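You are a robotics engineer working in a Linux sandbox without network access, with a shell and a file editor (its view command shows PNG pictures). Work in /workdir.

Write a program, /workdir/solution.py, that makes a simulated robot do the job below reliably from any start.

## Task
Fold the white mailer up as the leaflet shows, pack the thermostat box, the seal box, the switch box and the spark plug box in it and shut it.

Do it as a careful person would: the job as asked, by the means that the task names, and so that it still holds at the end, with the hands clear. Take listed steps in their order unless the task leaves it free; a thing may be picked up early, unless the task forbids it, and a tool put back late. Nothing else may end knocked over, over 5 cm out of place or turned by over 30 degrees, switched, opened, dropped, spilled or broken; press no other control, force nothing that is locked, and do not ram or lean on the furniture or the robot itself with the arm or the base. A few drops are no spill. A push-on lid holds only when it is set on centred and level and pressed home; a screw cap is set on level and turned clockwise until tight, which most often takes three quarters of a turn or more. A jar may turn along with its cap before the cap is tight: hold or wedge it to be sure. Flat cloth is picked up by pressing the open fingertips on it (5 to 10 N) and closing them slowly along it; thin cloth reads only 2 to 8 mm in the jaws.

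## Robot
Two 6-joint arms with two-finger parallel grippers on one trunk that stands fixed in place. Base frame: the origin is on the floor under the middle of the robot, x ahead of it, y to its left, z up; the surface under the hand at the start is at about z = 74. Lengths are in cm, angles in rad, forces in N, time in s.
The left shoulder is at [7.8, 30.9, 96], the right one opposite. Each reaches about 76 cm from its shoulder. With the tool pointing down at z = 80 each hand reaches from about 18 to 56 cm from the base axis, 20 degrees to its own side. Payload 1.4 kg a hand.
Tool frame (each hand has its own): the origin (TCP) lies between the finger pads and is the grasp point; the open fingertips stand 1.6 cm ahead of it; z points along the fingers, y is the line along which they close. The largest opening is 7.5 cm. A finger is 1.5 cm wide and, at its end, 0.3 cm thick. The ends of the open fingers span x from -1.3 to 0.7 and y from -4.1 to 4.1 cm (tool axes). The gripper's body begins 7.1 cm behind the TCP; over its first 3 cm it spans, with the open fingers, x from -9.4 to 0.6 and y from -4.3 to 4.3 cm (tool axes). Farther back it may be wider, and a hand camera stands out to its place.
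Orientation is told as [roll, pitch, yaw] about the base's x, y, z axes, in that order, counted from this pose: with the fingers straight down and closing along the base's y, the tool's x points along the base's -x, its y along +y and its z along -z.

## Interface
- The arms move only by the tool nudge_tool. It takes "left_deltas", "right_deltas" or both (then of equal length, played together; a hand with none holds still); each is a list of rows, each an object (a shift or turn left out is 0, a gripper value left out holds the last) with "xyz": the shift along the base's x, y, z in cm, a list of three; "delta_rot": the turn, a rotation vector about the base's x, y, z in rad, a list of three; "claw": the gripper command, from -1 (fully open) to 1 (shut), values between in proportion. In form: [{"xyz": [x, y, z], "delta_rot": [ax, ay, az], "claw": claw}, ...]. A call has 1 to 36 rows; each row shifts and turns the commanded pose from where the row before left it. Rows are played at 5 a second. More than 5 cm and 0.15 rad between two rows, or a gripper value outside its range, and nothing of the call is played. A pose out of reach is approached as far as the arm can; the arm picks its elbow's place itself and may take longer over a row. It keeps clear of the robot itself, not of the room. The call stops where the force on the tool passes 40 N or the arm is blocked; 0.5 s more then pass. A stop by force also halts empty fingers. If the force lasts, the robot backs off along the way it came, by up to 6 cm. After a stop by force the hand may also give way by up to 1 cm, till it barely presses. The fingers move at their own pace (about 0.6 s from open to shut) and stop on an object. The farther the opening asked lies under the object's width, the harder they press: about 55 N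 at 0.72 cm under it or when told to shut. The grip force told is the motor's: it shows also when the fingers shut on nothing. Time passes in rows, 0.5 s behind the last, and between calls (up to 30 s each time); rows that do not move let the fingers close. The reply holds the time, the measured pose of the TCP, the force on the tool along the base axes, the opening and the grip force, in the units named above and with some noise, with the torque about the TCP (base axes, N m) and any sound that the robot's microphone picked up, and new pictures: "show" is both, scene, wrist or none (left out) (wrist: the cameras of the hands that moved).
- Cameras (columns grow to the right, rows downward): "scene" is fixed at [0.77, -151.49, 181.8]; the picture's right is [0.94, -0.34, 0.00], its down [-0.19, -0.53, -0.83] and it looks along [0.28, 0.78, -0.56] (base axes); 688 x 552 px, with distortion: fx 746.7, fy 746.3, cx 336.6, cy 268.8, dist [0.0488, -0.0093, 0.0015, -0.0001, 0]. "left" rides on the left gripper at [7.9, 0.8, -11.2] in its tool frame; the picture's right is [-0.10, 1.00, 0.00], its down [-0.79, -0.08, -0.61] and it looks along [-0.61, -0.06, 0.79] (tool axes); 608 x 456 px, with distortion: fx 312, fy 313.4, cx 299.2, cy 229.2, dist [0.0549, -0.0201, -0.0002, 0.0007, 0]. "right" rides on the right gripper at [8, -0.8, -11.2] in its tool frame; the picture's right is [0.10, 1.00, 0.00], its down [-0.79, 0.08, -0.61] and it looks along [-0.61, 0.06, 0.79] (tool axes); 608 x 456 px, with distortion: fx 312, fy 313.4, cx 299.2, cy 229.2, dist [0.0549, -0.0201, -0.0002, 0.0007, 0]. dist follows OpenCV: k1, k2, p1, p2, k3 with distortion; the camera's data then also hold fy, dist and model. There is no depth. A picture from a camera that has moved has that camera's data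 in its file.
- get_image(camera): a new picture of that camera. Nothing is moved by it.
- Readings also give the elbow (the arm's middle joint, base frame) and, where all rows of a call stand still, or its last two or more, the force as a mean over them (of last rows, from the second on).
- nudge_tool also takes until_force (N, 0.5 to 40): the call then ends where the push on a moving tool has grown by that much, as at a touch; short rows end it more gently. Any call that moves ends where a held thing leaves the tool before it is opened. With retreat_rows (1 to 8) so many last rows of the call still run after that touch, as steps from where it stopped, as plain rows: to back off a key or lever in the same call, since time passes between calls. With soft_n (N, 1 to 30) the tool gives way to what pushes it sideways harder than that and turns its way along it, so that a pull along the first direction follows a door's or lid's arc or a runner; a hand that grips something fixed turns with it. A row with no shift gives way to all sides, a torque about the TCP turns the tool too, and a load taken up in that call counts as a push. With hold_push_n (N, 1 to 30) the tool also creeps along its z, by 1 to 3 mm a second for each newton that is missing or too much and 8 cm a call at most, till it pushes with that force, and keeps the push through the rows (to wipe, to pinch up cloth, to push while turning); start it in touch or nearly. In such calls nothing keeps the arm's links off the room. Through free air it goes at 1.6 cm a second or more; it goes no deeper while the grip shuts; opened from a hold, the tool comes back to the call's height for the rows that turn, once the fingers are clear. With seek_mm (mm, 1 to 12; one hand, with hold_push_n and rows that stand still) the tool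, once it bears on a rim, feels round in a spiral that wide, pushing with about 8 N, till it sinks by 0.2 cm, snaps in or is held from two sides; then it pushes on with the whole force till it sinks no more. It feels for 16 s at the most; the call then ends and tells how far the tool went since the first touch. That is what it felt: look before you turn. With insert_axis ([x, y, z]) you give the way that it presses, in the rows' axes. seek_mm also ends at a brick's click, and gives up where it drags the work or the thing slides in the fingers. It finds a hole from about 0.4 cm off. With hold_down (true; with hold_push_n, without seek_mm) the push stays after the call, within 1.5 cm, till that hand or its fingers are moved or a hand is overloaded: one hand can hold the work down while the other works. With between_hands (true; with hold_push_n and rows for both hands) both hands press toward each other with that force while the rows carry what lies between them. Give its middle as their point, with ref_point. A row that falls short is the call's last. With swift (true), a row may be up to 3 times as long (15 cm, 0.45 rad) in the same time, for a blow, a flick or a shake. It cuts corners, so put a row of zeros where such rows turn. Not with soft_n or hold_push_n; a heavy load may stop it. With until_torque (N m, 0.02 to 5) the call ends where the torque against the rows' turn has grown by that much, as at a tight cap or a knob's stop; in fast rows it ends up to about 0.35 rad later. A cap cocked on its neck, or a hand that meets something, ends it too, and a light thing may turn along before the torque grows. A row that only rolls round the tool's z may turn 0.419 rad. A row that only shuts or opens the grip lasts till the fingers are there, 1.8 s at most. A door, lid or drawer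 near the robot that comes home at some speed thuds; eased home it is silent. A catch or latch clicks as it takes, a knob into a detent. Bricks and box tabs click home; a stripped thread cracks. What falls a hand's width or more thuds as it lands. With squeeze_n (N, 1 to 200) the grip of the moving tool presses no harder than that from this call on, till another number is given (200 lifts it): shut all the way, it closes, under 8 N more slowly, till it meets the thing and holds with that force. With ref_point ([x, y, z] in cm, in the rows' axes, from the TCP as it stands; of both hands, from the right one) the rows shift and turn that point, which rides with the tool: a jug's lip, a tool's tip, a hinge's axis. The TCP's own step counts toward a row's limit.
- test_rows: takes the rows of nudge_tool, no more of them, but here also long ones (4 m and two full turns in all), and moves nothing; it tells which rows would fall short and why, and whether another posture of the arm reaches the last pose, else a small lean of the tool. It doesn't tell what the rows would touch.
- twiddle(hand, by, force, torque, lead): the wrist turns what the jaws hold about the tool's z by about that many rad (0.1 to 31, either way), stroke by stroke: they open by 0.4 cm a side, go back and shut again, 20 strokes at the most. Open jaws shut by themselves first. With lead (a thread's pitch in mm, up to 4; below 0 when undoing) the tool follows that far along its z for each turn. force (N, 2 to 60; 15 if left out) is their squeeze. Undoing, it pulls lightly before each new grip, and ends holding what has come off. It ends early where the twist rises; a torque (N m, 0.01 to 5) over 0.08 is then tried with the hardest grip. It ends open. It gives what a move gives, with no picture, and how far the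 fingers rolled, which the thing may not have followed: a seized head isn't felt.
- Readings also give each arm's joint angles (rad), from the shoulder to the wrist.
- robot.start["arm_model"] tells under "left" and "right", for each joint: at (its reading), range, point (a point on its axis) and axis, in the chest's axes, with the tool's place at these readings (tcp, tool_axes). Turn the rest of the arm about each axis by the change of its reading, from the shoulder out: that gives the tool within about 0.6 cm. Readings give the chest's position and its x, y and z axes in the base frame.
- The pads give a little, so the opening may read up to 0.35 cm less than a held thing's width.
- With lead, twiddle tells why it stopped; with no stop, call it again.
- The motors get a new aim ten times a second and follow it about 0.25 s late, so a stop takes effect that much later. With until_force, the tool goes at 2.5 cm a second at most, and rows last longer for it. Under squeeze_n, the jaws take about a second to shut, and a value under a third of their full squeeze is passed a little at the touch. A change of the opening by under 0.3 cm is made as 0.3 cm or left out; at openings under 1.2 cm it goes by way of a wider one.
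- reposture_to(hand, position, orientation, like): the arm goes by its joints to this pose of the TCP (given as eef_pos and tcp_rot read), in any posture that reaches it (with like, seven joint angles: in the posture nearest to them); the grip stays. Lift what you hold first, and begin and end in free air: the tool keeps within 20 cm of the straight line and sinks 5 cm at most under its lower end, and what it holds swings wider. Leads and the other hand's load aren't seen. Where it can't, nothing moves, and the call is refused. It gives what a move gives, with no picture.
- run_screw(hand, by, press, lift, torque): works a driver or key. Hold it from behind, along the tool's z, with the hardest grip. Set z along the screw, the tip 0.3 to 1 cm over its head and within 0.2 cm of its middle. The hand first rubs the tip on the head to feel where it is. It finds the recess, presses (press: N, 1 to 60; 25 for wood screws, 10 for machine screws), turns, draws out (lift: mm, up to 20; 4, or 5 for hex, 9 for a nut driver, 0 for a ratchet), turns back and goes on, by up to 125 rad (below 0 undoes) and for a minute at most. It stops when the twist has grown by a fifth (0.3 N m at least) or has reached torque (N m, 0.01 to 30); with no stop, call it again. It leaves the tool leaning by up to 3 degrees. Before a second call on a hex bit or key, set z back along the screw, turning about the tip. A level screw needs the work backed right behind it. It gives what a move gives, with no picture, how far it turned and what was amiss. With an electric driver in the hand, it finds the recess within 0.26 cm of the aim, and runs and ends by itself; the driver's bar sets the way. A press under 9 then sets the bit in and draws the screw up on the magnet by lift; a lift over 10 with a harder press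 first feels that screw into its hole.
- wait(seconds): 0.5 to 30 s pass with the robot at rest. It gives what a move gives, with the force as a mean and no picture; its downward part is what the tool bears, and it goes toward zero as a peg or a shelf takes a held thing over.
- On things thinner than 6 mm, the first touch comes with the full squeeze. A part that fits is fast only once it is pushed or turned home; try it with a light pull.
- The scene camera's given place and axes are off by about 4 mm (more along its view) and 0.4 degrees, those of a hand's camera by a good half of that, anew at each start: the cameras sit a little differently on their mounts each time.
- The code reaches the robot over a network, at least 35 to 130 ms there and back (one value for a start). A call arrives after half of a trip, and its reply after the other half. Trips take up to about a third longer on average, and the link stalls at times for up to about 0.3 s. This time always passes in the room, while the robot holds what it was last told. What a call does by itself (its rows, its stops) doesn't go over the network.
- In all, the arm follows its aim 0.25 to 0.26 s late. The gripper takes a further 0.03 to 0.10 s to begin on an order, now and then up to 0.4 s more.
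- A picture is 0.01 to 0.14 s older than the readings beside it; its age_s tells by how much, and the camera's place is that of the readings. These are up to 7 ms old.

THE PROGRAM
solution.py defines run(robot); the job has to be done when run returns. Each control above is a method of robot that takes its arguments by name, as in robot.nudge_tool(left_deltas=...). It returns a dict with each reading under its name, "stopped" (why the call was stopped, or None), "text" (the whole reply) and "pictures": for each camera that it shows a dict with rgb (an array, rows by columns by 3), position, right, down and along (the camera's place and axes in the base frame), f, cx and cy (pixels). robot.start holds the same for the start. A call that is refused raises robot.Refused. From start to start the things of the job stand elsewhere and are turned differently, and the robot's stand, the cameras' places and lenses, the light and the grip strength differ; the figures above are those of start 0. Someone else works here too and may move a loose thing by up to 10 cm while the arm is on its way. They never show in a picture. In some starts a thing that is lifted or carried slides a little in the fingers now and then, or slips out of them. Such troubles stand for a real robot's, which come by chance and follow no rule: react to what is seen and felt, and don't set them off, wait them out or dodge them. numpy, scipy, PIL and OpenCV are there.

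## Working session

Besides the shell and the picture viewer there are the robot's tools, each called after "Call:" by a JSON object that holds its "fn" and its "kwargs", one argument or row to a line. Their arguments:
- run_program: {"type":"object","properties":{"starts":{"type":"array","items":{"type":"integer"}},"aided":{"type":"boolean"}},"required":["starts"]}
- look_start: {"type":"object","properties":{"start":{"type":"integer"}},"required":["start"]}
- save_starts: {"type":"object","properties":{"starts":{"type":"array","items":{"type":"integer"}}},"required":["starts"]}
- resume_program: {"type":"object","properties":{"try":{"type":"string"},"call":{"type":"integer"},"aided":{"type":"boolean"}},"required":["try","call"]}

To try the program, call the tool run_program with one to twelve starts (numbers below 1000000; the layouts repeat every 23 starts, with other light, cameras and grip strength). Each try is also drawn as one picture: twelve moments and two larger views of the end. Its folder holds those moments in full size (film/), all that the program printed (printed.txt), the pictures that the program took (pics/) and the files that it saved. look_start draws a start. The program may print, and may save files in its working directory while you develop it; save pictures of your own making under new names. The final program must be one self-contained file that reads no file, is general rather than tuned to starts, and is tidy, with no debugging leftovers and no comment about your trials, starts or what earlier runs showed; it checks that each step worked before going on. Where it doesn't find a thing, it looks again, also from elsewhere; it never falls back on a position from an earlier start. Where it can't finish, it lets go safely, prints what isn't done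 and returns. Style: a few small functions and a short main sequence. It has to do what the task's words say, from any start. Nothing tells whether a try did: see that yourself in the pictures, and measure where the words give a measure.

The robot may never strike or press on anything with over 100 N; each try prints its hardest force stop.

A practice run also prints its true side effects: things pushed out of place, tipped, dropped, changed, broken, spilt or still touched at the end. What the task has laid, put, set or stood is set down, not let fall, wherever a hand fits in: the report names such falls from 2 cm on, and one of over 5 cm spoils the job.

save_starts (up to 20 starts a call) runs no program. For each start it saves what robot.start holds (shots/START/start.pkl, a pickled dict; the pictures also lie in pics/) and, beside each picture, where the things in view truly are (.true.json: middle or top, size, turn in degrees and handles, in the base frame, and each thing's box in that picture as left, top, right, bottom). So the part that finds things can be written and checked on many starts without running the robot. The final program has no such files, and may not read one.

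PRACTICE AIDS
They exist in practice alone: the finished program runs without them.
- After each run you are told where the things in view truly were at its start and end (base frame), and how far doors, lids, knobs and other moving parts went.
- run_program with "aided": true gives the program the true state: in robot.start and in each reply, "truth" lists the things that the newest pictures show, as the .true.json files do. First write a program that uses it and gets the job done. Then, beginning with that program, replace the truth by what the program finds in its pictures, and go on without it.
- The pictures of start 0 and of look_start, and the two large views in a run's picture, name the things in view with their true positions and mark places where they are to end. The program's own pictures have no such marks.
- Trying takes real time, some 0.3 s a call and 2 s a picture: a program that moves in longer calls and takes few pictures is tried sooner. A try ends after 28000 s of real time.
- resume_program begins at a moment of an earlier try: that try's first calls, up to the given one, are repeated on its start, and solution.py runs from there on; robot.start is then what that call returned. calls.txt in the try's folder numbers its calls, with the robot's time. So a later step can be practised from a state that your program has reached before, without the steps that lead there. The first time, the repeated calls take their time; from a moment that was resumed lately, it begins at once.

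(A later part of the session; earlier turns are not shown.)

```bash
cd /workdir && ls runs | tail -8; ls runs/051_start9; wc runs/051_start*/log.txt; cut -c1-220 runs/051_start14/log.txt
```

```text
048_start9
049_start9
050_start0
050_start14
050_start9
051_start0
051_start14
051_start9
calls.txt
ck00.pkl
ck01.pkl
ck02.pkl
ck03.pkl
ck04.pkl
film
film.png
log.txt
pics
printed.txt
solution.py
views.pkl
  189  2393 18150 runs/051_start0/log.txt
   98  1248  8833 runs/051_start14/log.txt
  279  3636 28470 runs/051_start9/log.txt
  566  7277 55453 total
## 0 find the mailer (call 0)
1 t3 survey:809>look:788>travel:333 L(-11.0 22.0 25.1)e(-0.0 -0.0 0.1)F(-0 -1 -2)o0.00 R(-11.0 -21.8 24.8)e(-0.0 0.2 -0.2)F(-4 -2 -2)o0.00 | M(49.8 8.1 179 z0.1 t0) thermo(64.9 26.3 -122 z1.3 t0) seal(46.7 40.5 47 z0.9 t
2   see l survey:809>look:790 0.14/0.89 ok err(0.79 1.71 2.5) sd 1.16 cpu 0.6 
3   see r survey:809>look:790 0.90 ok err(0.09 0.42 -0.1) sd 0.58 cpu 0.0 
4 t5 survey:812>travel:333 L(17.0 -5.2 19.8)e(-0.0 -0.0 -0.2)F(3 -2 -1)o0.00 |  
5   see l survey:813 0.88 ok err(0.13 0.33 -0.4) sd 0.51 cpu 0.1 
6 t8 survey:812>travel:333 L(8.0 -7.4 18.0)e(-0.1 0.0 -0.0)F(4 -2 -1)o0.00 |  
7   see l survey:813 0.87 ok err(0.16 0.35 -0.3) sd 0.46 cpu 0.1 
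8 t11 survey:812>travel:333 L(10.2 -16.5 14.0)e(-0.2 -0.2 -0.0)F(-3 -1 0)o0.00 |  
9   see l survey:813 0.88 ok err(0.32 0.25 -1.1) sd 0.42 cpu 0.0 
10 t15 survey:812>travel:333 L(12.4 -5.4 11.8)e(0.1 -0.2 -0.2)F(-1 -1 1)o0.00 |  
11   see l survey:813 0.87 ok err(0.31 0.25 -1.0) sd 0.41 cpu 0.0 
12 t19 survey:812>travel:333 L(14.2 1.1 12.1)e(0.1 0.2 0.1)F(-2 2 -1)o0.00 |  
13   see l survey:813 0.90 ok err(0.24 0.27 -0.9) sd 0.40 cpu 0.0 
14 t23 survey:812>travel:333 L(14.0 0.8 13.7)e(-0.1 -0.0 -0.3)F(3 -1 -1)o0.00 |  
15   see l survey:813 0.89 ok err(0.10 0.39 -0.9) sd 0.38 cpu 0.0 
16 t27 survey:812>travel:333 L(15.7 2.9 19.8)e(-0.1 -0.1 -0.2)F(4 -4 -2)o0.00 |  
17   see l survey:813 0.89 ok err(0.16 0.32 -0.9) sd 0.38 cpu 0.0 
18 t31 survey:814>go_home:775>travel:333 L(16.5 -12.9 25.1)e(0.1 0.2 0.1)F(-3 2 1)o0.00 |  
19 t33 survey:812>travel:333 R(16.1 22.7 19.8)e(-0.1 -0.3 -0.2)F(3 2 -1)o0.00 |  
20   see r survey:813 0.87 ok err(0.18 0.36 -0.9) sd 0.32 cpu 0.0 
21 t36 survey:812>travel:333 R(7.2 24.6 17.9)e(-0.0 -0.1 -0.1)F(5 2 -1)o0.00 |  
22   see r survey:813 0.89 ok err(0.16 0.30 -0.9) sd 0.27 cpu 0.1 
23 t39 survey:812>travel:333 R(8.7 34.0 14.0)e(-0.2 0.2 0.0)F(-4 0 -0)o0.00 | nail(65.9 -40.0 -85 z1.7 t0) 
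24   see r survey:813 0.83 ok err(0.33 0.54 -0.4) sd 0.22 cpu 0.0 
25 t43 survey:812>travel:333 R(11.6 23.1 11.7)e(0.1 0.2 -0.4)F(-1 2 2)o0.00 |  
26   see r survey:813 0.87 ok err(0.35 0.52 -0.4) sd 0.21 cpu 0.1 
27 t46 survey:812>travel:333 R(13.7 16.7 12.2)e(0.0 -0.3 0.2)F(-3 -1 0)o0.00 |  
28   see r survey:813 0.90 ok err(0.34 0.39 -0.4) sd 0.21 cpu 0.1 
29 t50 survey:812>travel:333 R(13.7 17.1 13.8)e(0.0 0.3 -0.2)F(4 1 -0)o0.00 |  
30   see r survey:813 0.83 ok err(0.29 0.25 -0.5) sd 0.19 cpu 0.1 
31 t55 survey:812>travel:333 R(15.8 14.9 19.9)e(0.1 0.1 -0.1)F(4 3 -2)o0.00 |  
32   see r survey:813 0.91 ok err(0.32 0.27 -0.5) sd 0.18 cpu 0.1 
33 t59 survey:814>go_home:775>travel:333 R(15.4 30.7 25.2)e(0.1 -0.1 0.2)F(-3 -2 2)o0.00 |  
## 1 make room (call 33)
34 t61 position:975>make_room:943>find:827>scan:820>travel:333 L(22.7 -27.0 23.2)e(-0.1 0.0 0.2)F(-2 -1 1)o0.00 R(20.8 45.0 23.2)e(-0.1 0.1 0.2)F(-3 0 2)o0.00 |  
37 t64 position:975>make_room:943>find:827>scan:820>travel:333 L(12.5 -13.4 22.8)e(0.0 -0.1 -0.2)F(4 -1 -2)o0.00 R(11.5 30.8 23.0)e(0.2 0.1 -0.0)F(4 1 -1)o0.00 |  
39   box thermo position:975>make_room:943>find:828 NO err(-64.90 -26.30 -58) cpu 0.0
39   box switch position:975>make_room:943>find:828 NO err(-53.30 39.10 -37) cpu 0.0
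39   box seal b position:975>make_room:943>find:828 ok err(0.34 0.25 -1) cpu 0.2
39   box spark  position:975>make_room:943>find:828 NO err(-57.40 27.20 -5) cpu 0.0
40 t68 position:975>make_room:943>find:829>scan:820>travel:333 L(16.4 -13.2 25.2)e(-0.1 0.0 0.2)F(-5 -0 1)o0.00 R(15.1 30.8 25.2)e(-0.2 0.0 0.2)F(-3 -1 1)o0.00 |  
43 t70 position:975>make_room:943>find:829>scan:820>travel:333 L(18.3 -7.3 28.1)e(-0.0 -0.1 0.1)F(0 1 -2)o0.00 R(17.4 24.9 28.1)e(-0.1 0.1 0.1)F(1 1 -2)o0.00 |  
46 t74 position:975>make_room:943>find:829>scan:820>travel:333 L(8.5 -19.3 23.8)e(-0.2 0.1 -0.2)F(2 1 -1)o0.00 R(7.1 36.6 23.8)e(-0.0 -0.0 -0.2)F(4 0 -3)o0.00 |  
48   box thermo position:975>make_room:943>find:831 ok err(0.30 0.12 0) cpu 0.3
48   box switch position:975>make_room:943>find:831 ok err(0.30 0.32 1) cpu 0.2
48   box seal b position:975>make_room:943>find:831 ok err(0.37 0.16 -1) cpu 0.6
48   box spark  position:975>make_room:943>find:831 ok err(0.63 0.14 1) cpu 0.2
49 t78 position:977>look:788>travel:333 L(16.5 -13.2 25.2)e(-0.0 0.0 0.2)F(-3 0 1)o0.00 R(15.4 30.9 25.2)e(0.1 0.1 0.2)F(-4 -1 1)o0.00 |  
50   see l position:977>look:790 0.90 ok err(0.34 0.27 -0.5) sd 0.18 cpu 0.1 
51   see r position:977>look:790 0.90 ok err(0.35 0.27 -0.5) sd 0.18 cpu 0.1 
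52 t81 position:983>drag:964>travel:333 L(0.2 -9.3 7.2)e(0.1 0.0 -0.1)F(5 -2 0)o0.00 R(0.0 12.6 7.1)e(0.2 0.1 -0.2)F(5 3 0)o0.00 |  
53   see l position:983>drag:965 0.81 ok err(0.28 0.32 -0.4) sd 0.17 cpu 0.0 
54   see r position:983>drag:965 0.86 ok err(0.28 0.31 -0.4) sd 0.17 cpu 0.0 
55 t89 position:983>drag:967 L(11.8 4.5 8.3)e(-0.4 0.4 -0.0)F(-0 -0 -0)o0.00 R(11.0 26.3 8.2)e(-0.4 0.4 -0.1)F(1 0 -2)o0.00 | M(40.2 -2.4 179 z0.2 t0) 
56 t92 position:977>look:788>travel:333 L(5.7 -24.6 25.3)e(-0.0 0.1 0.3)F(-2 1 2)o0.00 R(5.9 19.2 25.2)e(0.2 -0.1 0.2)F(1 -1 -2)o0.00 |  
57   see l position:977>look:790 0.86 ok err(0.79 0.62 -0.4) sd 0.21 cpu 0.0 
58   see r position:977>look:790 0.87 ok err(0.68 0.43 -0.5) sd 0.18 cpu 0.0 
59 t94 position:980>make_room:943>find:827>scan:820>travel:333 L(13.8 -37.6 23.2)e(-0.1 -0.0 0.2)F(-3 -1 1)o0.00 R(12.0 34.3 23.3)e(-0.0 -0.0 0.3)F(-3 0 2)o0.00 |  
62 t97 position:980>make_room:943>find:827>scan:820>travel:333 L(3.6 -23.9 22.8)e(0.1 -0.0 -0.2)F(4 -0 -1)o0.00 R(2.6 19.9 22.8)e(0.3 -0.2 -0.2)F(4 1 -2)o0.00 |  
64   box thermo position:980>make_room:943>find:828 NO err(0.30 0.12 0) cpu 0.0
64   box switch position:980>make_room:943>find:828 NO err(0.30 0.32 1) cpu 0.1
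64   box seal b position:980>make_room:943>find:828 ok err(0.40 0.34 -1) cpu 0.2
64   box spark  position:980>make_room:943>find:828 NO err(0.63 0.14 1) cpu 0.0
65 t100 position:980>make_room:943>find:829>scan:820>travel:333 L(7.4 -23.7 25.0)e(-0.1 0.1 0.0)F(-3 0 2)o0.00 R(6.3 20.2 25.2)e(-0.1 -0.0 0.2)F(-3 -1 3)o0.00 |  
68 t103 position:980>make_room:943>find:829>scan:820>travel:333 L(9.3 -17.8 28.1)e(-0.0 -0.0 0.1)F(-0 -1 -2)o0.00 R(8.5 14.2 28.2)e(-0.0 -0.0 0.2)F(0 -0 -2)o0.00 |  
71 t107 position:980>make_room:943>find:829>scan:820>travel:333 L(-0.3 -29.9 23.9)e(0.0 0.1 -0.1)F(5 0 -2)o0.00 R(-1.8 25.8 23.9)e(-0.0 -0.1 -0.1)F(3 -0 -2)o0.00 |  
73   box thermo position:980>make_room:943>find:831 ok err(0.20 0.22 0) cpu 0.3
73   box switch position:980>make_room:943>find:831 ok err(0.17 0.32 -1) cpu 0.2
73   box seal b position:980>make_room:943>find:831 ok err(0.40 0.25 -1) cpu 0.5
73   box spark  position:980>make_room:943>find:831 ok err(0.77 0.12 1) cpu 0.2
## 2 fold the back wall (call 73)
STUCK fold_back:1058>peel:1007>approach:800>travel:328 a pose is out of reach
74 t109 back_off:1413 L(0.3 -29.8 23.9)e(-0.0 0.1 -0.1)F(-3 -1 -2)o0.00 |  
75 t110 back_off:1414>release:875>grip:445 L(0.4 -29.8 23.9)e(0.0 0.1 -0.1)F(-4 -0 -2)o0.00 |  
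76 t111 back_off:1413 R(1.9 25.6 24.0)e(0.1 -0.2 -0.0)F(-4 -0 -2)o0.00 |  
77 t112 back_off:1414>release:875>grip:445 R(1.9 25.6 24.0)e(0.1 -0.2 -0.0)F(-3 1 -2)o0.00 |  
78 t114 look:788>travel:333 L(-7.5 -23.8 25.1)e(-0.0 -0.0 0.1)F(4 1 1)o0.00 R(-6.4 20.2 25.3)e(-0.0 -0.0 0.3)F(4 -1 2)o0.00 |  
79   see l look:790 0.88 ok err(0.51 0.54 -0.6) sd 0.21 cpu 0.1 
80   see r look:790 0.89 ok err(0.51 0.43 -0.2) sd 0.17 cpu 0.1 
STUCK fold_back:1058>peel:1007>approach:800>travel:328 a pose is out of reach
81 t115 back_off:1413 L(-7.2 -23.9 25.0)e(-0.1 0.1 0.1)F(3 1 0)o0.00 |  
82 t116 back_off:1414>release:875>grip:445 L(-7.2 -23.8 25.0)e(-0.1 0.1 0.1)F(3 1 1)o0.00 |  
83 t117 back_off:1413 R(-6.4 20.2 25.3)e(-0.2 -0.1 0.3)F(3 -1 1)o0.00 |  
84 t118 back_off:1414>release:875>grip:445 R(-6.4 20.2 25.3)e(-0.2 -0.1 0.3)F(3 -1 2)o0.00 |  
85 t119 look:788>travel:333 L(-7.4 -23.8 25.0)e(-0.2 -0.0 0.0)F(3 0 2)o0.00 R(-6.5 20.2 25.3)e(-0.2 0.0 0.3)F(2 -1 1)o0.00 |  
86   see l look:790 0.88 ok err(0.52 0.56 -0.4) sd 0.21 cpu 0.0 
87   see r look:790 0.89 ok err(0.51 0.44 -0.3) sd 0.17 cpu 0.0 
STUCK fold_back:1058>peel:1007>approach:800>travel:328 a pose is out of reach
88 t120 back_off:1413 L(-7.4 -23.8 25.0)e(-0.2 -0.0 0.0)F(3 -0 1)o0.00 |  
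89 t121 back_off:1414>release:875>grip:445 L(-7.4 -23.8 25.0)e(-0.2 -0.0 0.0)F(3 1 1)o0.00 |  
90 t122 back_off:1413 R(-6.5 20.2 25.2)e(-0.3 0.1 0.2)F(2 -0 1)o0.00 |  
91 t123 back_off:1414>release:875>grip:445 R(-6.5 20.2 25.2)e(-0.3 0.1 0.2)F(3 -0 0)o0.00 |  
92 t124 look:788>travel:333 L(-7.5 -23.8 25.1)e(-0.2 0.0 0.1)F(3 1 2)o0.00 R(-6.5 20.2 25.3)e(-0.3 0.0 0.3)F(4 -0 2)o0.00 |  
93   see l look:790 0.87 ok err(0.46 0.51 -0.6) sd 0.20 cpu 0.0 
94   see r look:790 0.88 ok err(0.50 0.41 -0.4) sd 0.17 cpu 0.0 
STUCK  a pose is out of reach
END
```

```bash
cd /workdir && sed -n '34,$p' runs/051_start9/log.txt | grep -v 'scan:820' | sed 's/position:9..>//; s/make_room:9..>//; s/>travel:333//' | cut -c1-200
```

```text
33 t59 survey:814>go_home:775 R(17.9 -4.9 25.2)e(-0.1 0.1 0.2)F(-1 3 2)o0.00 |  
## 1 make room (call 33)
39   box thermo find:828 ok err(0.04 0.54 89) cpu 0.1
39   box switch find:828 ok err(0.10 0.00 0) cpu 0.1
39   box seal b find:828 ok err(-0.91 -105.09 53) cpu 0.1
39   box spark  find:828 ok err(0.19 0.24 3) cpu 0.1
40 t68 park:923>carry:928>pick:861 R(26.6 1.9 8.9)e(0.0 -0.1 -0.1)F(-1 3 -0)o7.51 |  
41   box switch park:923>carry:928>pick:862 ok err(0.29 0.05 0) cpu 0.0
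42 t70 park:923>carry:928>pick:864 R(26.7 1.9 0.6)e(0.2 -0.3 -0.2)F(-1 0 2)o7.51 |  
43 t72 park:923>carry:928>pick:865>grip:445 R(26.7 1.9 0.5)e(0.2 -0.4 -0.4)F(-0 -2 2)o5.69 |  
44 t74 park:923>carry:928>pick:869>rise:781 R(26.7 3.5 5.7)e(0.1 1.2 0.7)F(-0 1 -2)o5.69 | switch(42.1 -31.0 61 z6.4 t3) 
45 t79 park:923>carry:929 R(47.9 -2.2 5.0)e(0.0 -0.0 0.0)F(-2 -4 0)o5.69 | switch(36.1 -52.0 -36 z5.8 t1) 
46 t81 park:923>carry:930 R(47.9 -2.3 0.8)e(0.0 -0.1 0.0)F(0 1 1)o5.69 | switch(35.9 -51.9 -36 z1.5 t0) 
47 t82 park:923>carry:931>release:875>grip:445 R(48.0 -2.4 0.8)e(0.1 -0.1 0.0)F(0 1 2)o7.49 |  
48 t83 park:923>carry:932>rise:781 R(48.4 -1.9 9.2)e(0.5 0.4 0.2)F(0 1 -2)o7.49 |  
54   box thermo find:828 ok err(-0.29 0.60 -1) cpu 0.1
54   box switch find:828 ok err(0.41 0.46 2) cpu 0.1
54   box seal b find:828 NO err(-0.91 -105.09 53) cpu 0.1
54   box spark  find:828 ok err(0.24 0.11 3) cpu 0.1
63   box thermo find:831 ok err(-0.04 0.42 -1) cpu 0.4
63   box switch find:831 ok err(-0.20 0.74 -2) cpu 0.1
63   box seal b find:831 ok err(0.17 0.01 1) cpu 0.5
63   box spark  find:831 ok err(0.06 0.49 1) cpu 0.2
64 t104 look:788 L(-26.0 -6.1 25.1)e(-0.0 0.0 0.1)F(1 4 2)o0.00 R(18.0 -5.0 25.4)e(0.0 0.0 0.4)F(1 3 2)o0.00 |  
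65   see l look:790 0.89 ok err(0.06 0.35 -0.5) sd 0.16 cpu 0.1 
66   see r look:790 0.90 ok err(0.08 0.36 -0.4) sd 0.16 cpu 0.1 
67 t107 drag:964 L(-11.3 -6.2 6.9)e(-0.3 -0.2 -0.4)F(-1 1 2)o0.00 R(11.2 6.0 7.3)e(0.2 -0.0 0.0)F(2 -4 1)o0.00 |  
68   see l drag:965 0.87 ok err(0.06 0.34 -0.4) sd 0.16 cpu 0.0 
69   see r drag:965 0.83 ok err(0.07 0.31 -0.4) sd 0.15 cpu 0.0 
70 t113 drag:967 L(-11.7 5.6 8.2)e(0.3 0.2 -0.1)F(-0 0 -1)o0.00 R(10.2 -5.0 8.4)e(-0.3 0.4 0.1)F(2 -1 -1)o0.00 | M(38.8 -4.7 -132 z0.2 t0) 
71 t116 look:788 L(-12.8 -22.5 25.1)e(0.3 0.1 0.1)F(-1 3 2)o0.00 R(16.3 9.8 25.3)e(-0.2 -0.1 0.3)F(-1 -1 -2)o0.00 |  
72   see l look:790 0.90 ok err(-0.01 0.45 0.7) sd 0.21 cpu 0.1 
73   see r look:790 0.88 ok err(0.03 0.27 0.6) sd 0.17 cpu 0.1 
74 t119 drag:964 L(-3.8 -9.6 6.9)e(-0.1 -0.3 -0.4)F(-1 -1 2)o0.00 R(4.8 11.5 7.2)e(0.2 -0.1 -0.1)F(4 -2 0)o0.00 |  
75   see l drag:965 0.83 ok err(0.01 0.24 0.6) sd 0.16 cpu 0.1 
76   see r drag:965 0.87 ok err(-0.00 0.18 0.6) sd 0.15 cpu 0.1 
77 t125 drag:967 L(-11.4 -2.7 8.2)e(0.1 0.4 -0.1)F(1 -0 -1)o0.00 R(9.8 2.5 8.5)e(-0.5 -0.1 0.2)F(0 0 -2)o0.00 | M(39.5 -4.4 -163 z0.2 t0) 
78 t127 look:788 L(4.2 -25.3 25.0)e(-0.1 0.1 0.0)F(-2 2 1)o0.00 R(6.3 18.5 25.1)e(-0.1 -0.1 0.1)F(-0 -1 -2)o0.00 |  
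79   see l look:790 0.89 ok err(0.06 0.65 0.2) sd 0.21 cpu 0.1 
80   see r look:790 0.89 ok err(0.14 0.41 0.3) sd 0.17 cpu 0.1 
81 t130 drag:964 L(-1.1 -9.9 6.9)e(0.1 -0.6 -0.4)F(1 -1 0)o0.00 R(1.7 12.5 7.3)e(0.1 0.1 0.0)F(0 0 1)o0.00 |  
82   see l drag:965 0.82 ok err(0.10 0.39 0.3) sd 0.16 cpu 0.0 
83   see r drag:965 0.88 ok err(0.07 0.34 0.4) sd 0.15 cpu 0.0 
84 t137 drag:967 L(-4.6 -9.2 8.2)e(0.0 0.3 -0.1)F(1 1 -1)o0.00 R(5.1 10.0 8.3)e(-0.4 0.0 -0.0)F(1 0 -1)o0.00 | M(39.3 -3.8 -170 z0.2 t0) 
85 t139 look:788 L(5.3 -24.9 25.1)e(-0.0 0.2 0.1)F(-2 2 1)o0.00 R(5.6 18.7 25.1)e(-0.0 -0.2 0.1)F(-0 0 -2)o0.00 |  
86   see l look:790 0.90 ok err(0.22 0.54 0.1) sd 0.21 cpu 0.0 
87   see r look:790 0.87 ok err(0.21 0.30 0.2) sd 0.17 cpu 0.0 
88 t142 drag:964 L(-0.6 -9.5 7.1)e(0.1 -0.2 -0.2)F(4 -4 1)o0.00 R(1.0 12.8 7.3)e(0.1 0.3 -0.0)F(1 0 1)o0.00 |  
89   see l drag:965 0.82 ok err(0.22 0.28 0.1) sd 0.16 cpu 0.1 
90   see r drag:965 0.85 ok err(0.18 0.26 0.2) sd 0.15 cpu 0.0 
91 t148 drag:967 L(-2.7 -9.3 8.1)e(-0.0 0.3 -0.2)F(0 -0 -1)o0.00 R(2.8 11.5 8.2)e(-0.5 0.1 -0.1)F(0 1 -2)o0.00 | M(39.3 -3.6 -173 z0.2 t0) 
92 t151 look:788 L(5.5 -25.0 24.9)e(0.2 0.0 -0.1)F(-2 2 1)o0.00 R(5.6 18.9 25.1)e(0.0 -0.1 0.1)F(-0 -2 -2)o0.00 |  
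93   see l look:790 0.91 ok err(0.11 0.51 0.3) sd 0.20 cpu 0.1 
94   see r look:790 0.87 ok err(0.11 0.34 0.4) sd 0.17 cpu 0.1 
95 t153 drag:964 L(-0.4 -9.5 7.1)e(0.1 -0.2 -0.2)F(2 -3 -0)o0.00 R(0.9 12.7 7.1)e(0.2 0.2 -0.2)F(0 1 2)o0.00 |  
96   see l drag:965 0.81 ok err(0.08 0.33 0.4) sd 0.16 cpu 0.1 
97   see r drag:965 0.88 ok err(0.07 0.32 0.4) sd 0.15 cpu 0.0 
98 t160 drag:967 L(-2.2 -9.1 8.2)e(-0.2 0.3 -0.1)F(1 1 -2)o0.00 R(1.9 12.2 8.2)e(-0.4 0.2 -0.1)F(0 1 -2)o0.00 |  
99 t162 look:788 L(5.5 -25.1 24.9)e(0.1 -0.0 -0.1)F(-2 0 2)o0.00 R(5.6 18.9 25.1)e(0.0 -0.1 0.1)F(0 -1 -3)o0.00 |  
100   see l look:790 0.91 ok err(0.03 0.52 -0.5) sd 0.20 cpu 0.1 
101   see r look:790 0.88 ok err(0.20 0.36 -0.4) sd 0.16 cpu 0.1 
107   box thermo find:828 ok err(0.08 0.49 1) cpu 0.1
107   box switch find:828 ok err(0.32 0.44 2) cpu 0.1
107   box seal b find:828 ok err(-0.70 -105.14 69) cpu 0.1
107   box spark  find:828 NO err(0.06 0.49 1) cpu 0.1
116   box thermo find:831 ok err(-0.03 0.22 -1) cpu 0.4
116   box switch find:831 ok err(-0.27 1.21 -2) cpu 0.1
116   box seal b find:831 ok err(-0.70 -105.14 69) cpu 0.5
116   box spark  find:831 ok err(0.08 0.39 1) cpu 0.2
117 t182 park:923>carry:928>pick:861 L(1.1 -32.3 9.1)e(0.3 -0.0 0.1)F(-3 1 -1)o7.47 |  
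118   box thermo park:923>carry:928>pick:862 ok err(0.24 0.09 3) cpu 0.0
119 t185 park:923>carry:928>pick:864 L(0.9 -32.4 0.4)e(0.5 -0.3 -0.4)F(-0 -1 2)o7.47 |  
120 t187 park:923>carry:928>pick:865>grip:445 L(0.8 -32.5 0.3)e(0.4 -0.3 -0.5)F(-0 -1 3)o5.18 |  
121 t188 park:923>carry:928>pick:869>rise:781 L(-0.8 -32.3 5.4)e(-1.2 0.0 0.4)F(0 -1 -2)o5.18 | thermo(36.7 28.6 166 z6.4 t3) 
122 t191 park:923>carry:929 L(-2.6 -55.4 4.7)e(0.3 -0.1 -0.3)F(3 2 -1)o5.18 | thermo(36.1 51.6 -147 z5.6 t1) 
123 t193 park:923>carry:930 L(-2.5 -55.2 0.6)e(0.4 0.1 -0.2)F(-0 0 1)o5.18 | thermo(36.0 51.5 -146 z1.4 t1) 
124 t194 park:923>carry:931>release:875>grip:445 L(-2.5 -55.2 0.6)e(0.3 0.0 -0.2)F(1 1 2)o7.49 |  
125 t196 park:923>carry:932>rise:781 L(-3.3 -55.7 9.3)e(-0.5 -0.5 0.3)F(-0 0 -2)o7.49 |  
131   box thermo find:828 ok err(0.14 0.59 -90) cpu 0.1
131   box switch find:828 ok err(0.30 0.46 2) cpu 0.1
131   box seal b find:828 NO err(-0.70 -105.14 69) cpu 0.1
131   box spark  find:828 ok err(0.06 0.12 1) cpu 0.1
140   box thermo find:831 ok err(0.14 0.59 -90) cpu 0.2
140   box switch find:831 ok err(0.03 0.99 -2) cpu 0.1
140   box seal b find:831 ok err(-0.03 0.14 1) cpu 0.6
140   box spark  find:831 ok err(-0.09 0.36 1) cpu 0.2
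141 t220 park:923>carry:928>pick:861 L(-17.3 -34.1 9.1)e(0.0 -0.3 0.1)F(-0 0 1)o7.49 |  
142   box seal b park:923>carry:928>pick:862 ok err(-0.04 0.46 -1) cpu 0.1
143 t222 park:923>carry:928>pick:864 L(-17.3 -34.1 0.9)e(-0.0 0.1 0.1)F(-1 2 1)o7.49 |  
144 t224 park:923>carry:928>pick:865>grip:445 L(-17.5 -34.0 0.9)e(-0.1 0.1 0.1)F(2 0 3)o5.87 |  
145 t225 park:923>carry:928>pick:869>rise:781 L(-18.0 -34.0 5.1)e(-0.7 0.1 0.1)F(0 1 -2)o5.87 | seal(53.3 32.2 -61 z5.0 t1) 
146 t228 park:923>carry:929 L(-1.6 -45.3 5.0)e(0.1 0.1 -0.0)F(-3 0 -1)o5.87 | seal(36.1 41.3 22 z4.7 t2) 
147 t230 park:923>carry:930 L(-1.6 -45.5 1.0)e(0.1 -0.2 0.3)F(-0 -0 6)o5.89 | seal(36.0 41.5 23 z0.9 t0) 
148 t231 park:923>carry:931>release:875>grip:445 L(-1.7 -45.5 0.5)e(-0.1 -0.2 -0.2)F(-1 0 1)o7.49 |  
149 t233 park:923>carry:932>rise:781 L(-2.2 -45.6 9.1)e(-0.6 -0.2 0.1)F(0 -0 -1)o7.49 |  
155   box thermo find:828 ok err(0.32 0.46 -90) cpu 0.1
155   box switch find:828 ok err(0.29 0.43 2) cpu 0.1
155   box seal b find:828 ok err(0.11 0.34 -1) cpu 0.1
155   box spark  find:828 ok err(0.13 0.15 3) cpu 0.1
156 t244 park:923>carry:928>pick:861 R(-1.6 38.9 8.9)e(0.3 0.1 -0.1)F(-1 1 1)o7.51 |  
157   box spark  park:923>carry:928>pick:862 ok err(0.27 0.12 -1) cpu 0.0
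158 t246 park:923>carry:928>pick:864 R(-1.9 39.1 0.8)e(0.1 0.2 0.0)F(0 -1 1)o4.84 |  
159 t249 park:923>carry:928>pick:865>grip:445 R(-1.8 39.1 0.7)e(0.2 0.3 -0.1)F(-0 0 3)o2.23 | spark(45.5 -42.0 150 z1.2 t0) 
160 t250 park:923>carry:928>pick:869>rise:781 R(-2.6 39.4 5.4)e(-0.6 0.6 0.4)F(0 -0 -3)o2.23 | spark(46.4 -42.2 150 z5.8 t2) 
161 t252 park:923>carry:929 R(-2.6 49.6 5.0)e(0.3 0.2 -0.0)F(4 -3 -1)o2.23 | spark(47.5 -52.4 152 z5.6 t0) 
162 t254 park:923>carry:930 R(-2.6 49.6 0.8)e(0.2 0.1 0.1)F(0 1 1)o2.23 | spark(47.4 -52.4 153 z1.2 t0) 
163 t255 park:923>carry:931>release:875>grip:445 R(-2.7 49.6 0.7)e(0.1 0.2 -0.0)F(-0 -0 2)o4.82 |  
164 t256 park:923>carry:932>rise:781 R(-3.1 50.0 9.0)e(-0.4 0.5 0.0)F(-0 -0 -2)o4.82 |  
170   box thermo find:828 ok err(0.10 0.32 0) cpu 0.1
170   box switch find:828 ok err(0.29 0.43 2) cpu 0.1
170   box seal b find:828 ok err(-0.07 0.36 -1) cpu 0.1
170   box spark  find:828 ok err(0.13 0.40 1) cpu 0.1
## 2 fold the back wall (call 170)
171 t265 fold_back:1058>peel:1007>approach:800 R(-1.9 -7.9 7.1)e(-0.4 -0.0 -0.1)F(-5 4 -0)o7.45 |  
172   see r fold_back:1058>peel:1007>approach:802 0.79 ok err(0.12 0.38 -0.6) sd 0.17 cpu 0.0 
173 t267 fold_back:1058>peel:1008 R(-1.8 -8.0 1.7)e(-0.3 -0.1 0.1)F(1 -1 2)o7.45 |  
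174 t268 fold_back:1058>peel:1009>settle:439 R(-1.7 -7.8 1.6)e(-0.2 0.1 -0.0)F(-4 3 0)o7.45 |  
175 t270 fold_back:1058>peel:1009>settle:439 R(-1.8 -7.8 1.5)e(-0.2 0.2 -0.2)F(-3 3 1)o7.45 |  
176 t271 fold_back:1058>peel:1009>settle:439 R(-2.0 -7.8 1.2)e(-0.3 0.3 -0.5)F(-5 4 1)o7.45 |  
177 t272 fold_back:1058>peel:1009>settle:439 R(-1.7 -8.0 1.7)e(-0.1 0.1 0.1)F(-2 1 -0)o7.45 |  
178 t274 fold_back:1058>peel:1010 R(-2.0 -7.7 -0.2)e(-0.5 0.1 -0.3)F(0 1 25)o7.43 |  
179 t276 fold_back:1058>peel:1011 R(-2.0 -7.5 -0.1)e(-0.5 -0.0 -0.3)F(1 -2 21)o6.95 |  
180 t280 fold_back:1058>peel:1012 R(-2.0 -5.8 1.2)e(-0.5 0.9 -1.0)F(2 -1 17)o4.39 | F=4 
181 t281 fold_back:1058>peel:1014>wait:448 |  
182 t283 fold_back:1058>peel:1015 R(-1.2 -7.3 7.8)e(0.3 -0.2 0.3)F(-1 -0 -1)o7.51 |  
183 t286 fold_back:1058>peel:1007>approach:800 R(-1.7 -7.9 6.8)e(-0.2 -0.0 -0.3)F(-6 5 -0)o7.51 |  
184   see r fold_back:1058>peel:1007>approach:802 0.80 ok err(-0.22 0.35 -0.4) sd 0.19 cpu 0.1 
185 t288 fold_back:1058>peel:1008 R(-1.7 -7.5 1.0)e(-0.2 0.4 -0.6)F(1 -0 1)o7.51 |  
186 t289 fold_back:1058>peel:1009>settle:439 R(-1.3 -7.7 1.7)e(0.2 0.1 -0.0)F(0 0 -1)o7.51 |  
187 t290 fold_back:1058>peel:1009>settle:439 R(-1.8 -7.6 1.4)e(-0.1 0.2 -0.1)F(6 -4 -0)o7.51 |  
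188 t291 fold_back:1058>peel:1009>settle:439 R(-1.7 -7.6 1.4)e(-0.1 0.2 -0.2)F(-2 1 -1)o7.51 |  
189 t292 fold_back:1058>peel:1009>settle:439 R(-1.3 -8.0 1.8)e(0.3 -0.2 0.3)F(-3 3 -1)o7.51 |  
190 t294 fold_back:1058>peel:1010 R(-1.5 -7.9 -0.3)e(-0.0 -0.0 -0.4)F(-2 3 24)o7.47 |  
191 t296 fold_back:1058>peel:1011 R(-1.2 -7.5 -0.1)e(0.3 -0.0 -0.2)F(-2 1 20)o6.59 | M(39.4 -3.3 -173 z0.1 t0) 
192 t300 fold_back:1058>peel:1012 R(-1.4 -6.5 1.4)e(0.1 0.2 -0.8)F(2 -3 14)o4.43 | F=9 
193 t301 fold_back:1058>peel:1014>wait:448 |  
194 t303 fold_back:1058>peel:1015 R(-1.5 -7.6 7.8)e(0.0 -0.5 0.3)F(-1 -0 -1)o7.51 | M(39.4 -3.7 -173 z0.2 t0) 
195 t306 fold_back:1058>peel:1007>approach:800 R(-1.9 -8.0 7.0)e(-0.4 -0.1 -0.1)F(-6 5 -0)o7.51 |  
196   see r fold_back:1058>peel:1007>approach:802 0.81 ok err(-0.13 0.40 -0.4) sd 0.20 cpu 0.0 
197 t307 fold_back:1058>peel:1008 R(-1.5 -7.8 1.6)e(0.0 0.1 -0.1)F(0 -0 1)o7.51 |  
198 t308 fold_back:1058>peel:1009>settle:439 R(-1.7 -8.2 1.7)e(0.0 -0.1 0.1)F(3 -2 -0)o7.51 |  
199 t310 fold_back:1058>peel:1009>settle:439 R(-1.6 -7.9 1.7)e(0.1 0.1 0.0)F(2 -3 1)o7.51 |  
200 t312 fold_back:1058>peel:1010 R(-1.5 -7.9 -0.2)e(-0.0 -0.0 -0.3)F(1 -2 25)o7.49 |  
201 t313 fold_back:1058>peel:1011 R(-1.5 -7.6 -0.1)e(-0.0 -0.1 -0.3)F(-1 -1 21)o6.59 |  
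202 t318 fold_back:1058>peel:1012 R(-1.4 -6.6 1.3)e(0.1 0.1 -0.9)F(2 -3 14)o4.41 | M(39.5 -4.0 -173 z0.2 t0) 
203 t319 fold_back:1058>peel:1014>wait:448 |  
204 t321 fold_back:1058>peel:1015 R(-1.5 -7.6 7.8)e(-0.0 -0.5 0.3)F(-2 -0 -2)o7.51 | M(39.5 -4.4 -173 z0.2 t0) 
205 t323 fold_back:1058>peel:1007>approach:800 R(-1.8 -8.2 7.0)e(-0.3 -0.4 -0.1)F(-4 5 -1)o7.51 |  
206   see r fold_back:1058>peel:1007>approach:802 0.82 ok err(-0.14 0.46 -0.0) sd 0.20 cpu 0.0 
207 t325 fold_back:1058>peel:1008 R(-1.5 -8.0 1.5)e(0.0 -0.1 -0.1)F(-1 0 1)o7.51 |  
208 t326 fold_back:1058>peel:1009>settle:439 R(-1.8 -8.1 1.7)e(-0.0 0.0 0.0)F(2 -1 -1)o7.51 |  
209 t327 fold_back:1058>peel:1009>settle:439 R(-1.8 -8.3 1.6)e(-0.1 -0.2 -0.1)F(5 -4 -2)o7.51 |  
210 t328 fold_back:1058>peel:1009>settle:439 R(-2.0 -7.7 1.5)e(-0.3 0.2 -0.1)F(3 -3 -1)o7.51 |  
211 t330 fold_back:1058>peel:1009>settle:439 R(-2.2 -8.0 1.4)e(-0.4 0.1 -0.1)F(-5 4 1)o7.51 |  
212 t332 fold_back:1058>peel:1010 R(-1.7 -7.9 -0.3)e(-0.2 -0.1 -0.5)F(2 -3 25)o7.49 |  
213 t334 fold_back:1058>peel:1011 R(-1.7 -7.7 -0.1)e(-0.2 -0.2 -0.3)F(2 -3 21)o6.43 |  
214 t338 fold_back:1058>peel:1012 R(-1.7 -6.9 1.7)e(-0.2 -0.2 -0.6)F(2 -4 15)o5.35 | F=44 
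215 t340 fold_back:1058>peel:1014>wait:448 |  
216 t342 fold_back:1058>peel:1015 R(-1.3 -7.7 8.2)e(0.2 -0.6 0.7)F(-0 1 -2)o7.45 | M(39.6 -4.7 -173 z0.2 t0) F=20 
217 t345 fold_back:1058>peel:1007>approach:800 R(-1.7 23.6 7.6)e(-0.2 0.2 0.4)F(3 -0 -1)o7.45 |  
218   see r fold_back:1058>peel:1007>approach:802 0.83 ok err(-0.08 0.11 0.4) sd 0.18 cpu 0.1 
219 t347 fold_back:1058>peel:1008 R(-1.8 23.6 1.5)e(-0.3 0.3 -0.2)F(0 -0 1)o7.45 |  
220 t348 fold_back:1058>peel:1009>settle:439 R(-1.6 23.3 1.7)e(-0.1 -0.1 -0.0)F(-0 1 -1)o7.45 |  
221 t349 fold_back:1058>peel:1009>settle:439 R(-1.1 23.7 1.9)e(0.5 0.1 0.2)F(-1 -0 -1)o7.45 |  
222 t350 fold_back:1058>peel:1009>settle:439 R(-1.8 23.6 1.6)e(-0.2 0.1 -0.1)F(1 0 -1)o7.45 |  
223 t352 fold_back:1058>peel:1009>settle:439 R(-1.4 23.5 1.8)e(0.2 -0.0 0.1)F(-3 -0 -1)o7.45 |  
224 t354 fold_back:1058>peel:1010 R(-1.4 23.5 -0.2)e(0.1 0.1 -0.4)F(0 0 23)o7.45 |  
225 t355 fold_back:1058>peel:1011 R(-1.4 23.1 -0.2)e(0.1 0.3 -0.3)F(1 2 21)o6.28 |  
226 t358 fold_back:1058>peel:1012 R(-1.3 22.5 1.5)e(0.2 0.3 -0.5)F(-2 2 19)o5.17 | T=40 
227 t360 fold_back:1058>peel:1014>wait:448 | T=15 
228 t362 fold_back:1058>peel:1015 R(-0.9 22.9 7.9)e(0.6 0.2 0.5)F(-1 -0 -2)o7.47 | M(39.6 -4.3 -173 z0.2 t0) 
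229 t364 fold_back:1066>go_home:775 R(-7.7 16.5 25.9)e(0.0 -0.1 0.9)F(-0 -1 -2)o0.00 |  
230 t368 fold_back:1067>approach:800 L(-0.2 -3.1 7.0)e(-0.2 -0.3 -0.3)F(0 0 2)o0.00 |  
231   see l fold_back:1067>approach:802 0.84 ok err(0.03 0.13 -0.2) sd 0.27 cpu 0.1 
232 t372 fold_back:1068 L(-0.5 -3.0 -0.3)e(-0.5 -0.2 -0.6)F(-2 -4 22)o0.00 |  
233 t375 fold_back:1071>slide_under:1046>approach:800 R(0.1 29.6 7.0)e(0.1 0.3 -0.1)F(-3 -3 2)o0.00 |  
234   see r fold_back:1071>slide_under:1046>approach:802 0.85 ok err(0.07 0.09 -0.2) sd 0.21 cpu 0.1 
235 t377 fold_back:1071>slide_under:1047 R(-0.0 27.5 0.5)e(-0.0 0.3 0.0)F(-1 0 2)o0.00 |  
236 t379 fold_back:1071>slide_under:1048 R(0.2 25.3 0.6)e(0.2 0.4 0.1)F(4 3 -2)o0.00 |  
237 t386 fold_back:1073 R(-0.4 19.9 10.5)e(-0.4 0.0 0.1)F(-3 -3 -0)o0.00 | B=34 
238 t388 fold_back:1076 R(0.2 9.7 1.7)e(0.2 -0.2 0.8)F(2 1 -1)o0.00 | B=44 
239 t390 fold_back:1077>sweep:1028 R(0.1 7.7 4.1)e(0.1 -0.3 0.3)F(3 4 -4)o0.00 | B=61 
240 t391 fold_back:1077>sweep:1028 R(0.1 5.8 4.7)e(0.1 0.2 -0.1)F(3 5 -2)o0.00 | B=84 
241 t392 fold_back:1077>sweep:1028 R(0.2 3.2 5.1)e(0.2 -0.3 0.7)F(-1 3 -3)o0.00 | B=113 
242 t393 fold_back:1077>sweep:1028 R(0.2 1.6 3.7)e(0.2 -0.1 0.5)F(-4 4 5)o0.00 | B=135 
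243 t394 fold_back:1077>sweep:1028 R(0.2 1.2 3.1)e(0.2 0.3 1.2)F(-4 7 11)o0.00 | Rbe=-15 B=143 Lbe=-15 
244 t396 fold_back:1077>sweep:1028 R(0.2 0.9 2.8)e(0.2 0.0 0.9)F(-4 8 13)o0.00 | Rbe=-27 B=147 Lbe=-27 
245 t397 fold_back:1077>sweep:1028 R(0.2 0.9 2.6)e(0.2 0.0 0.7)F(-3 7 15)o0.00 | Rbe=-32 Lbe=-32 Lid=-5 
246 t398 fold_back:1077>sweep:1028 R(0.1 0.8 2.4)e(0.1 -0.1 0.5)F(-3 7 15)o0.00 | Rbe=-43 B=151 Lbe=-43 Lid=-8 
247 t399 fold_back:1077>sweep:1028 R(0.2 0.7 2.3)e(0.2 -0.2 0.4)F(-1 6 15)o0.00 | Rbe=-52 Lbe=-52 Lid=-11 T=11 
248 t400 fold_back:1077>sweep:1028 R(0.2 0.6 2.2)e(0.2 -0.3 0.2)F(-2 6 14)o0.00 | Rbe=-57 B=155 Lbe=-57 
249 t404 fold_back:1077>sweep:1038>wait:448 | Rbe=-60 Lbe=-60 Lid=-15 
250 t410 fold_back:1078 R(0.5 27.5 14.2)e(0.5 0.4 0.0)F(-4 -3 0)o0.00 | Rbe=-31 B=92 Lbe=-31 Lid=-0 
251 t412 fold_back:1080>rise:781 L(0.0 -2.6 10.7)e(0.3 0.1 0.7)F(0 0 -2)o0.00 |  
252 t415 fold_back:1084>look:788 L(-2.5 -26.7 25.1)e(0.1 0.0 0.1)F(-0 1 -2)o0.00 R(-7.7 17.0 25.6)e(0.0 -0.0 0.6)F(4 0 2)o0.00 |  
253   see l fold_back:1084>look:790 0.87 ok err(0.22 0.70 -0.0) sd 0.22 cpu 0.1 tuck 16/12
254   see r fold_back:1084>look:790 0.90 ok err(0.19 0.33 -0.2) sd 0.16 cpu 0.1 front 24/20 lid -5/-0
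## 3 fold the front wall (call 254)
255 t419 fold_front:1099>approach:800 R(-4.2 -2.3 26.0)e(-0.2 -0.3 0.0)F(-3 4 -3)o0.00 |  
256   see r fold_front:1099>approach:802 0.86 ok err(0.15 0.38 -0.6) sd 0.18 cpu 0.1 tuck 16/12
257 t422 fold_front:1100 R(-1.2 1.4 1.2)e(-0.2 0.1 -0.1)F(-1 -1 2)o0.00 | M(43.4 -14.3 -150 z0.4 t3) F=16 B=89 
258 t424 fold_front:1101 R(-1.5 0.8 -0.0)e(-0.5 -0.5 -0.3)F(-1 1 20)o0.00 | M(43.4 -14.2 -151 z1.5 t15) 
259 t428 fold_front:1102>slide_under:1046>approach:800 L(1.4 -14.2 6.9)e(-0.1 -0.1 -0.2)F(0 -0 2)o0.00 |  
260   see l fold_front:1102>slide_under:1046>approach:802 0.02/0.14 NO err(-3.65 10.28 -22.6) sd 0.23 cpu 0.2 tuck 16/12
261 t430 fold_front:1102>slide_under:1047 L(1.5 -12.1 0.5)e(0.0 -0.1 -0.0)F(-1 -1 2)o0.00 |  
262 t432 fold_front:1102>slide_under:1048 L(1.7 -9.8 0.5)e(0.2 -0.0 0.0)F(-2 -2 2)o0.00 |  
263 t433 fold_front:1103>sweep:1028 L(2.1 -8.3 4.1)e(0.6 0.5 1.1)F(2 0 -3)o0.00 |  
264 t434 fold_front:1103>sweep:1028 L(1.5 -5.7 5.0)e(-0.0 0.2 0.3)F(-0 -0 -1)o0.00 |  
265 t435 fold_front:1103>sweep:1028 L(1.7 -3.5 4.5)e(0.2 -0.1 0.1)F(-2 -2 2)o0.00 |  
266 t436 fold_front:1103>sweep:1028 L(1.7 -1.8 3.2)e(0.2 -0.1 0.0)F(-2 -2 1)o0.00 |  
267 t438 fold_front:1103>sweep:1028 L(1.6 -1.5 2.6)e(0.1 -0.1 -0.2)F(-3 -2 1)o0.00 |  
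268 t441 fold_front:1103>sweep:1038>wait:448 |  
269 t444 fold_front:1104 L(1.9 -14.2 12.3)e(0.4 -0.1 0.1)F(0 1 -2)o0.00 |  
270 t448 fold_front:1106 R(-3.6 -2.6 26.5)e(0.4 -0.6 0.5)F(-2 3 -2)o0.00 | M(43.5 -14.5 -151 z0.1 t0) B=86 T=19 
271 t451 fold_front:1109>look:788 L(-2.6 -26.5 25.0)e(0.2 -0.1 -0.0)F(-1 -1 -1)o0.00 R(-8.0 17.3 25.6)e(-0.2 -0.1 0.6)F(3 -1 2)o0.00 |  
  JUDGE front 85 -> 120 true 16.0
272   see l fold_front:1109>look:790 0.07/0.46 NO err(-3.75 10.58 -22.6) sd 0.74 cpu 0.2 front 120/16 back 91/86 +front ear -8/0 -front ear -8/0
273   see r fold_front:1109>look:790 0.04/0.34 NO err(-3.75 10.58 -22.6) sd 0.74 cpu 0.2 front 120/16 back 91/86 +front ear -8/0 -front ear -8/0
274 t454 fold_front:1109>look:788 L(-5.2 -20.7 28.0)e(0.2 -0.0 0.0)F(2 -1 -2)o0.00 R(-9.0 10.9 28.7)e(0.0 -0.2 0.7)F(1 1 -1)o0.00 |  
275   see l fold_front:1109>look:790 0.13/0.30 NO err(-3.75 10.58 -22.6) sd 42.43 cpu 0.5 front 120/16 back 91/86 +front ear -8/0 -front ear -8/0
276   see r fold_front:1109>look:790 0.27/0.37 NO err(-3.75 10.58 -22.6) sd 42.43 cpu 0.4 front 120/16 back 91/86 +front ear -8/0 -front ear -8/0
277 t459 fold_front:1109>look:788 L(5.8 -31.5 23.7)e(-0.0 -0.0 -0.3)F(-4 -1 -1)o0.00 R(-0.4 24.0 23.8)e(0.1 -0.1 -0.2)F(-4 0 -1)o0.00 |  
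278   see l fold_front:1109>look:790 0.04/0.22 NO err(-3.75 10.58 -22.6) sd 60.00 cpu 0.5 front 120/16 back 91/86 +front ear -8/0 -front ear -8/0
279   see r fold_front:1109>look:790 0.08/0.73 ok err(-0.04 -0.03 -0.0) sd 0.19 cpu 0.5 front 122/16 +front ear -8/0 -front ear -8/0
STOPPED
```

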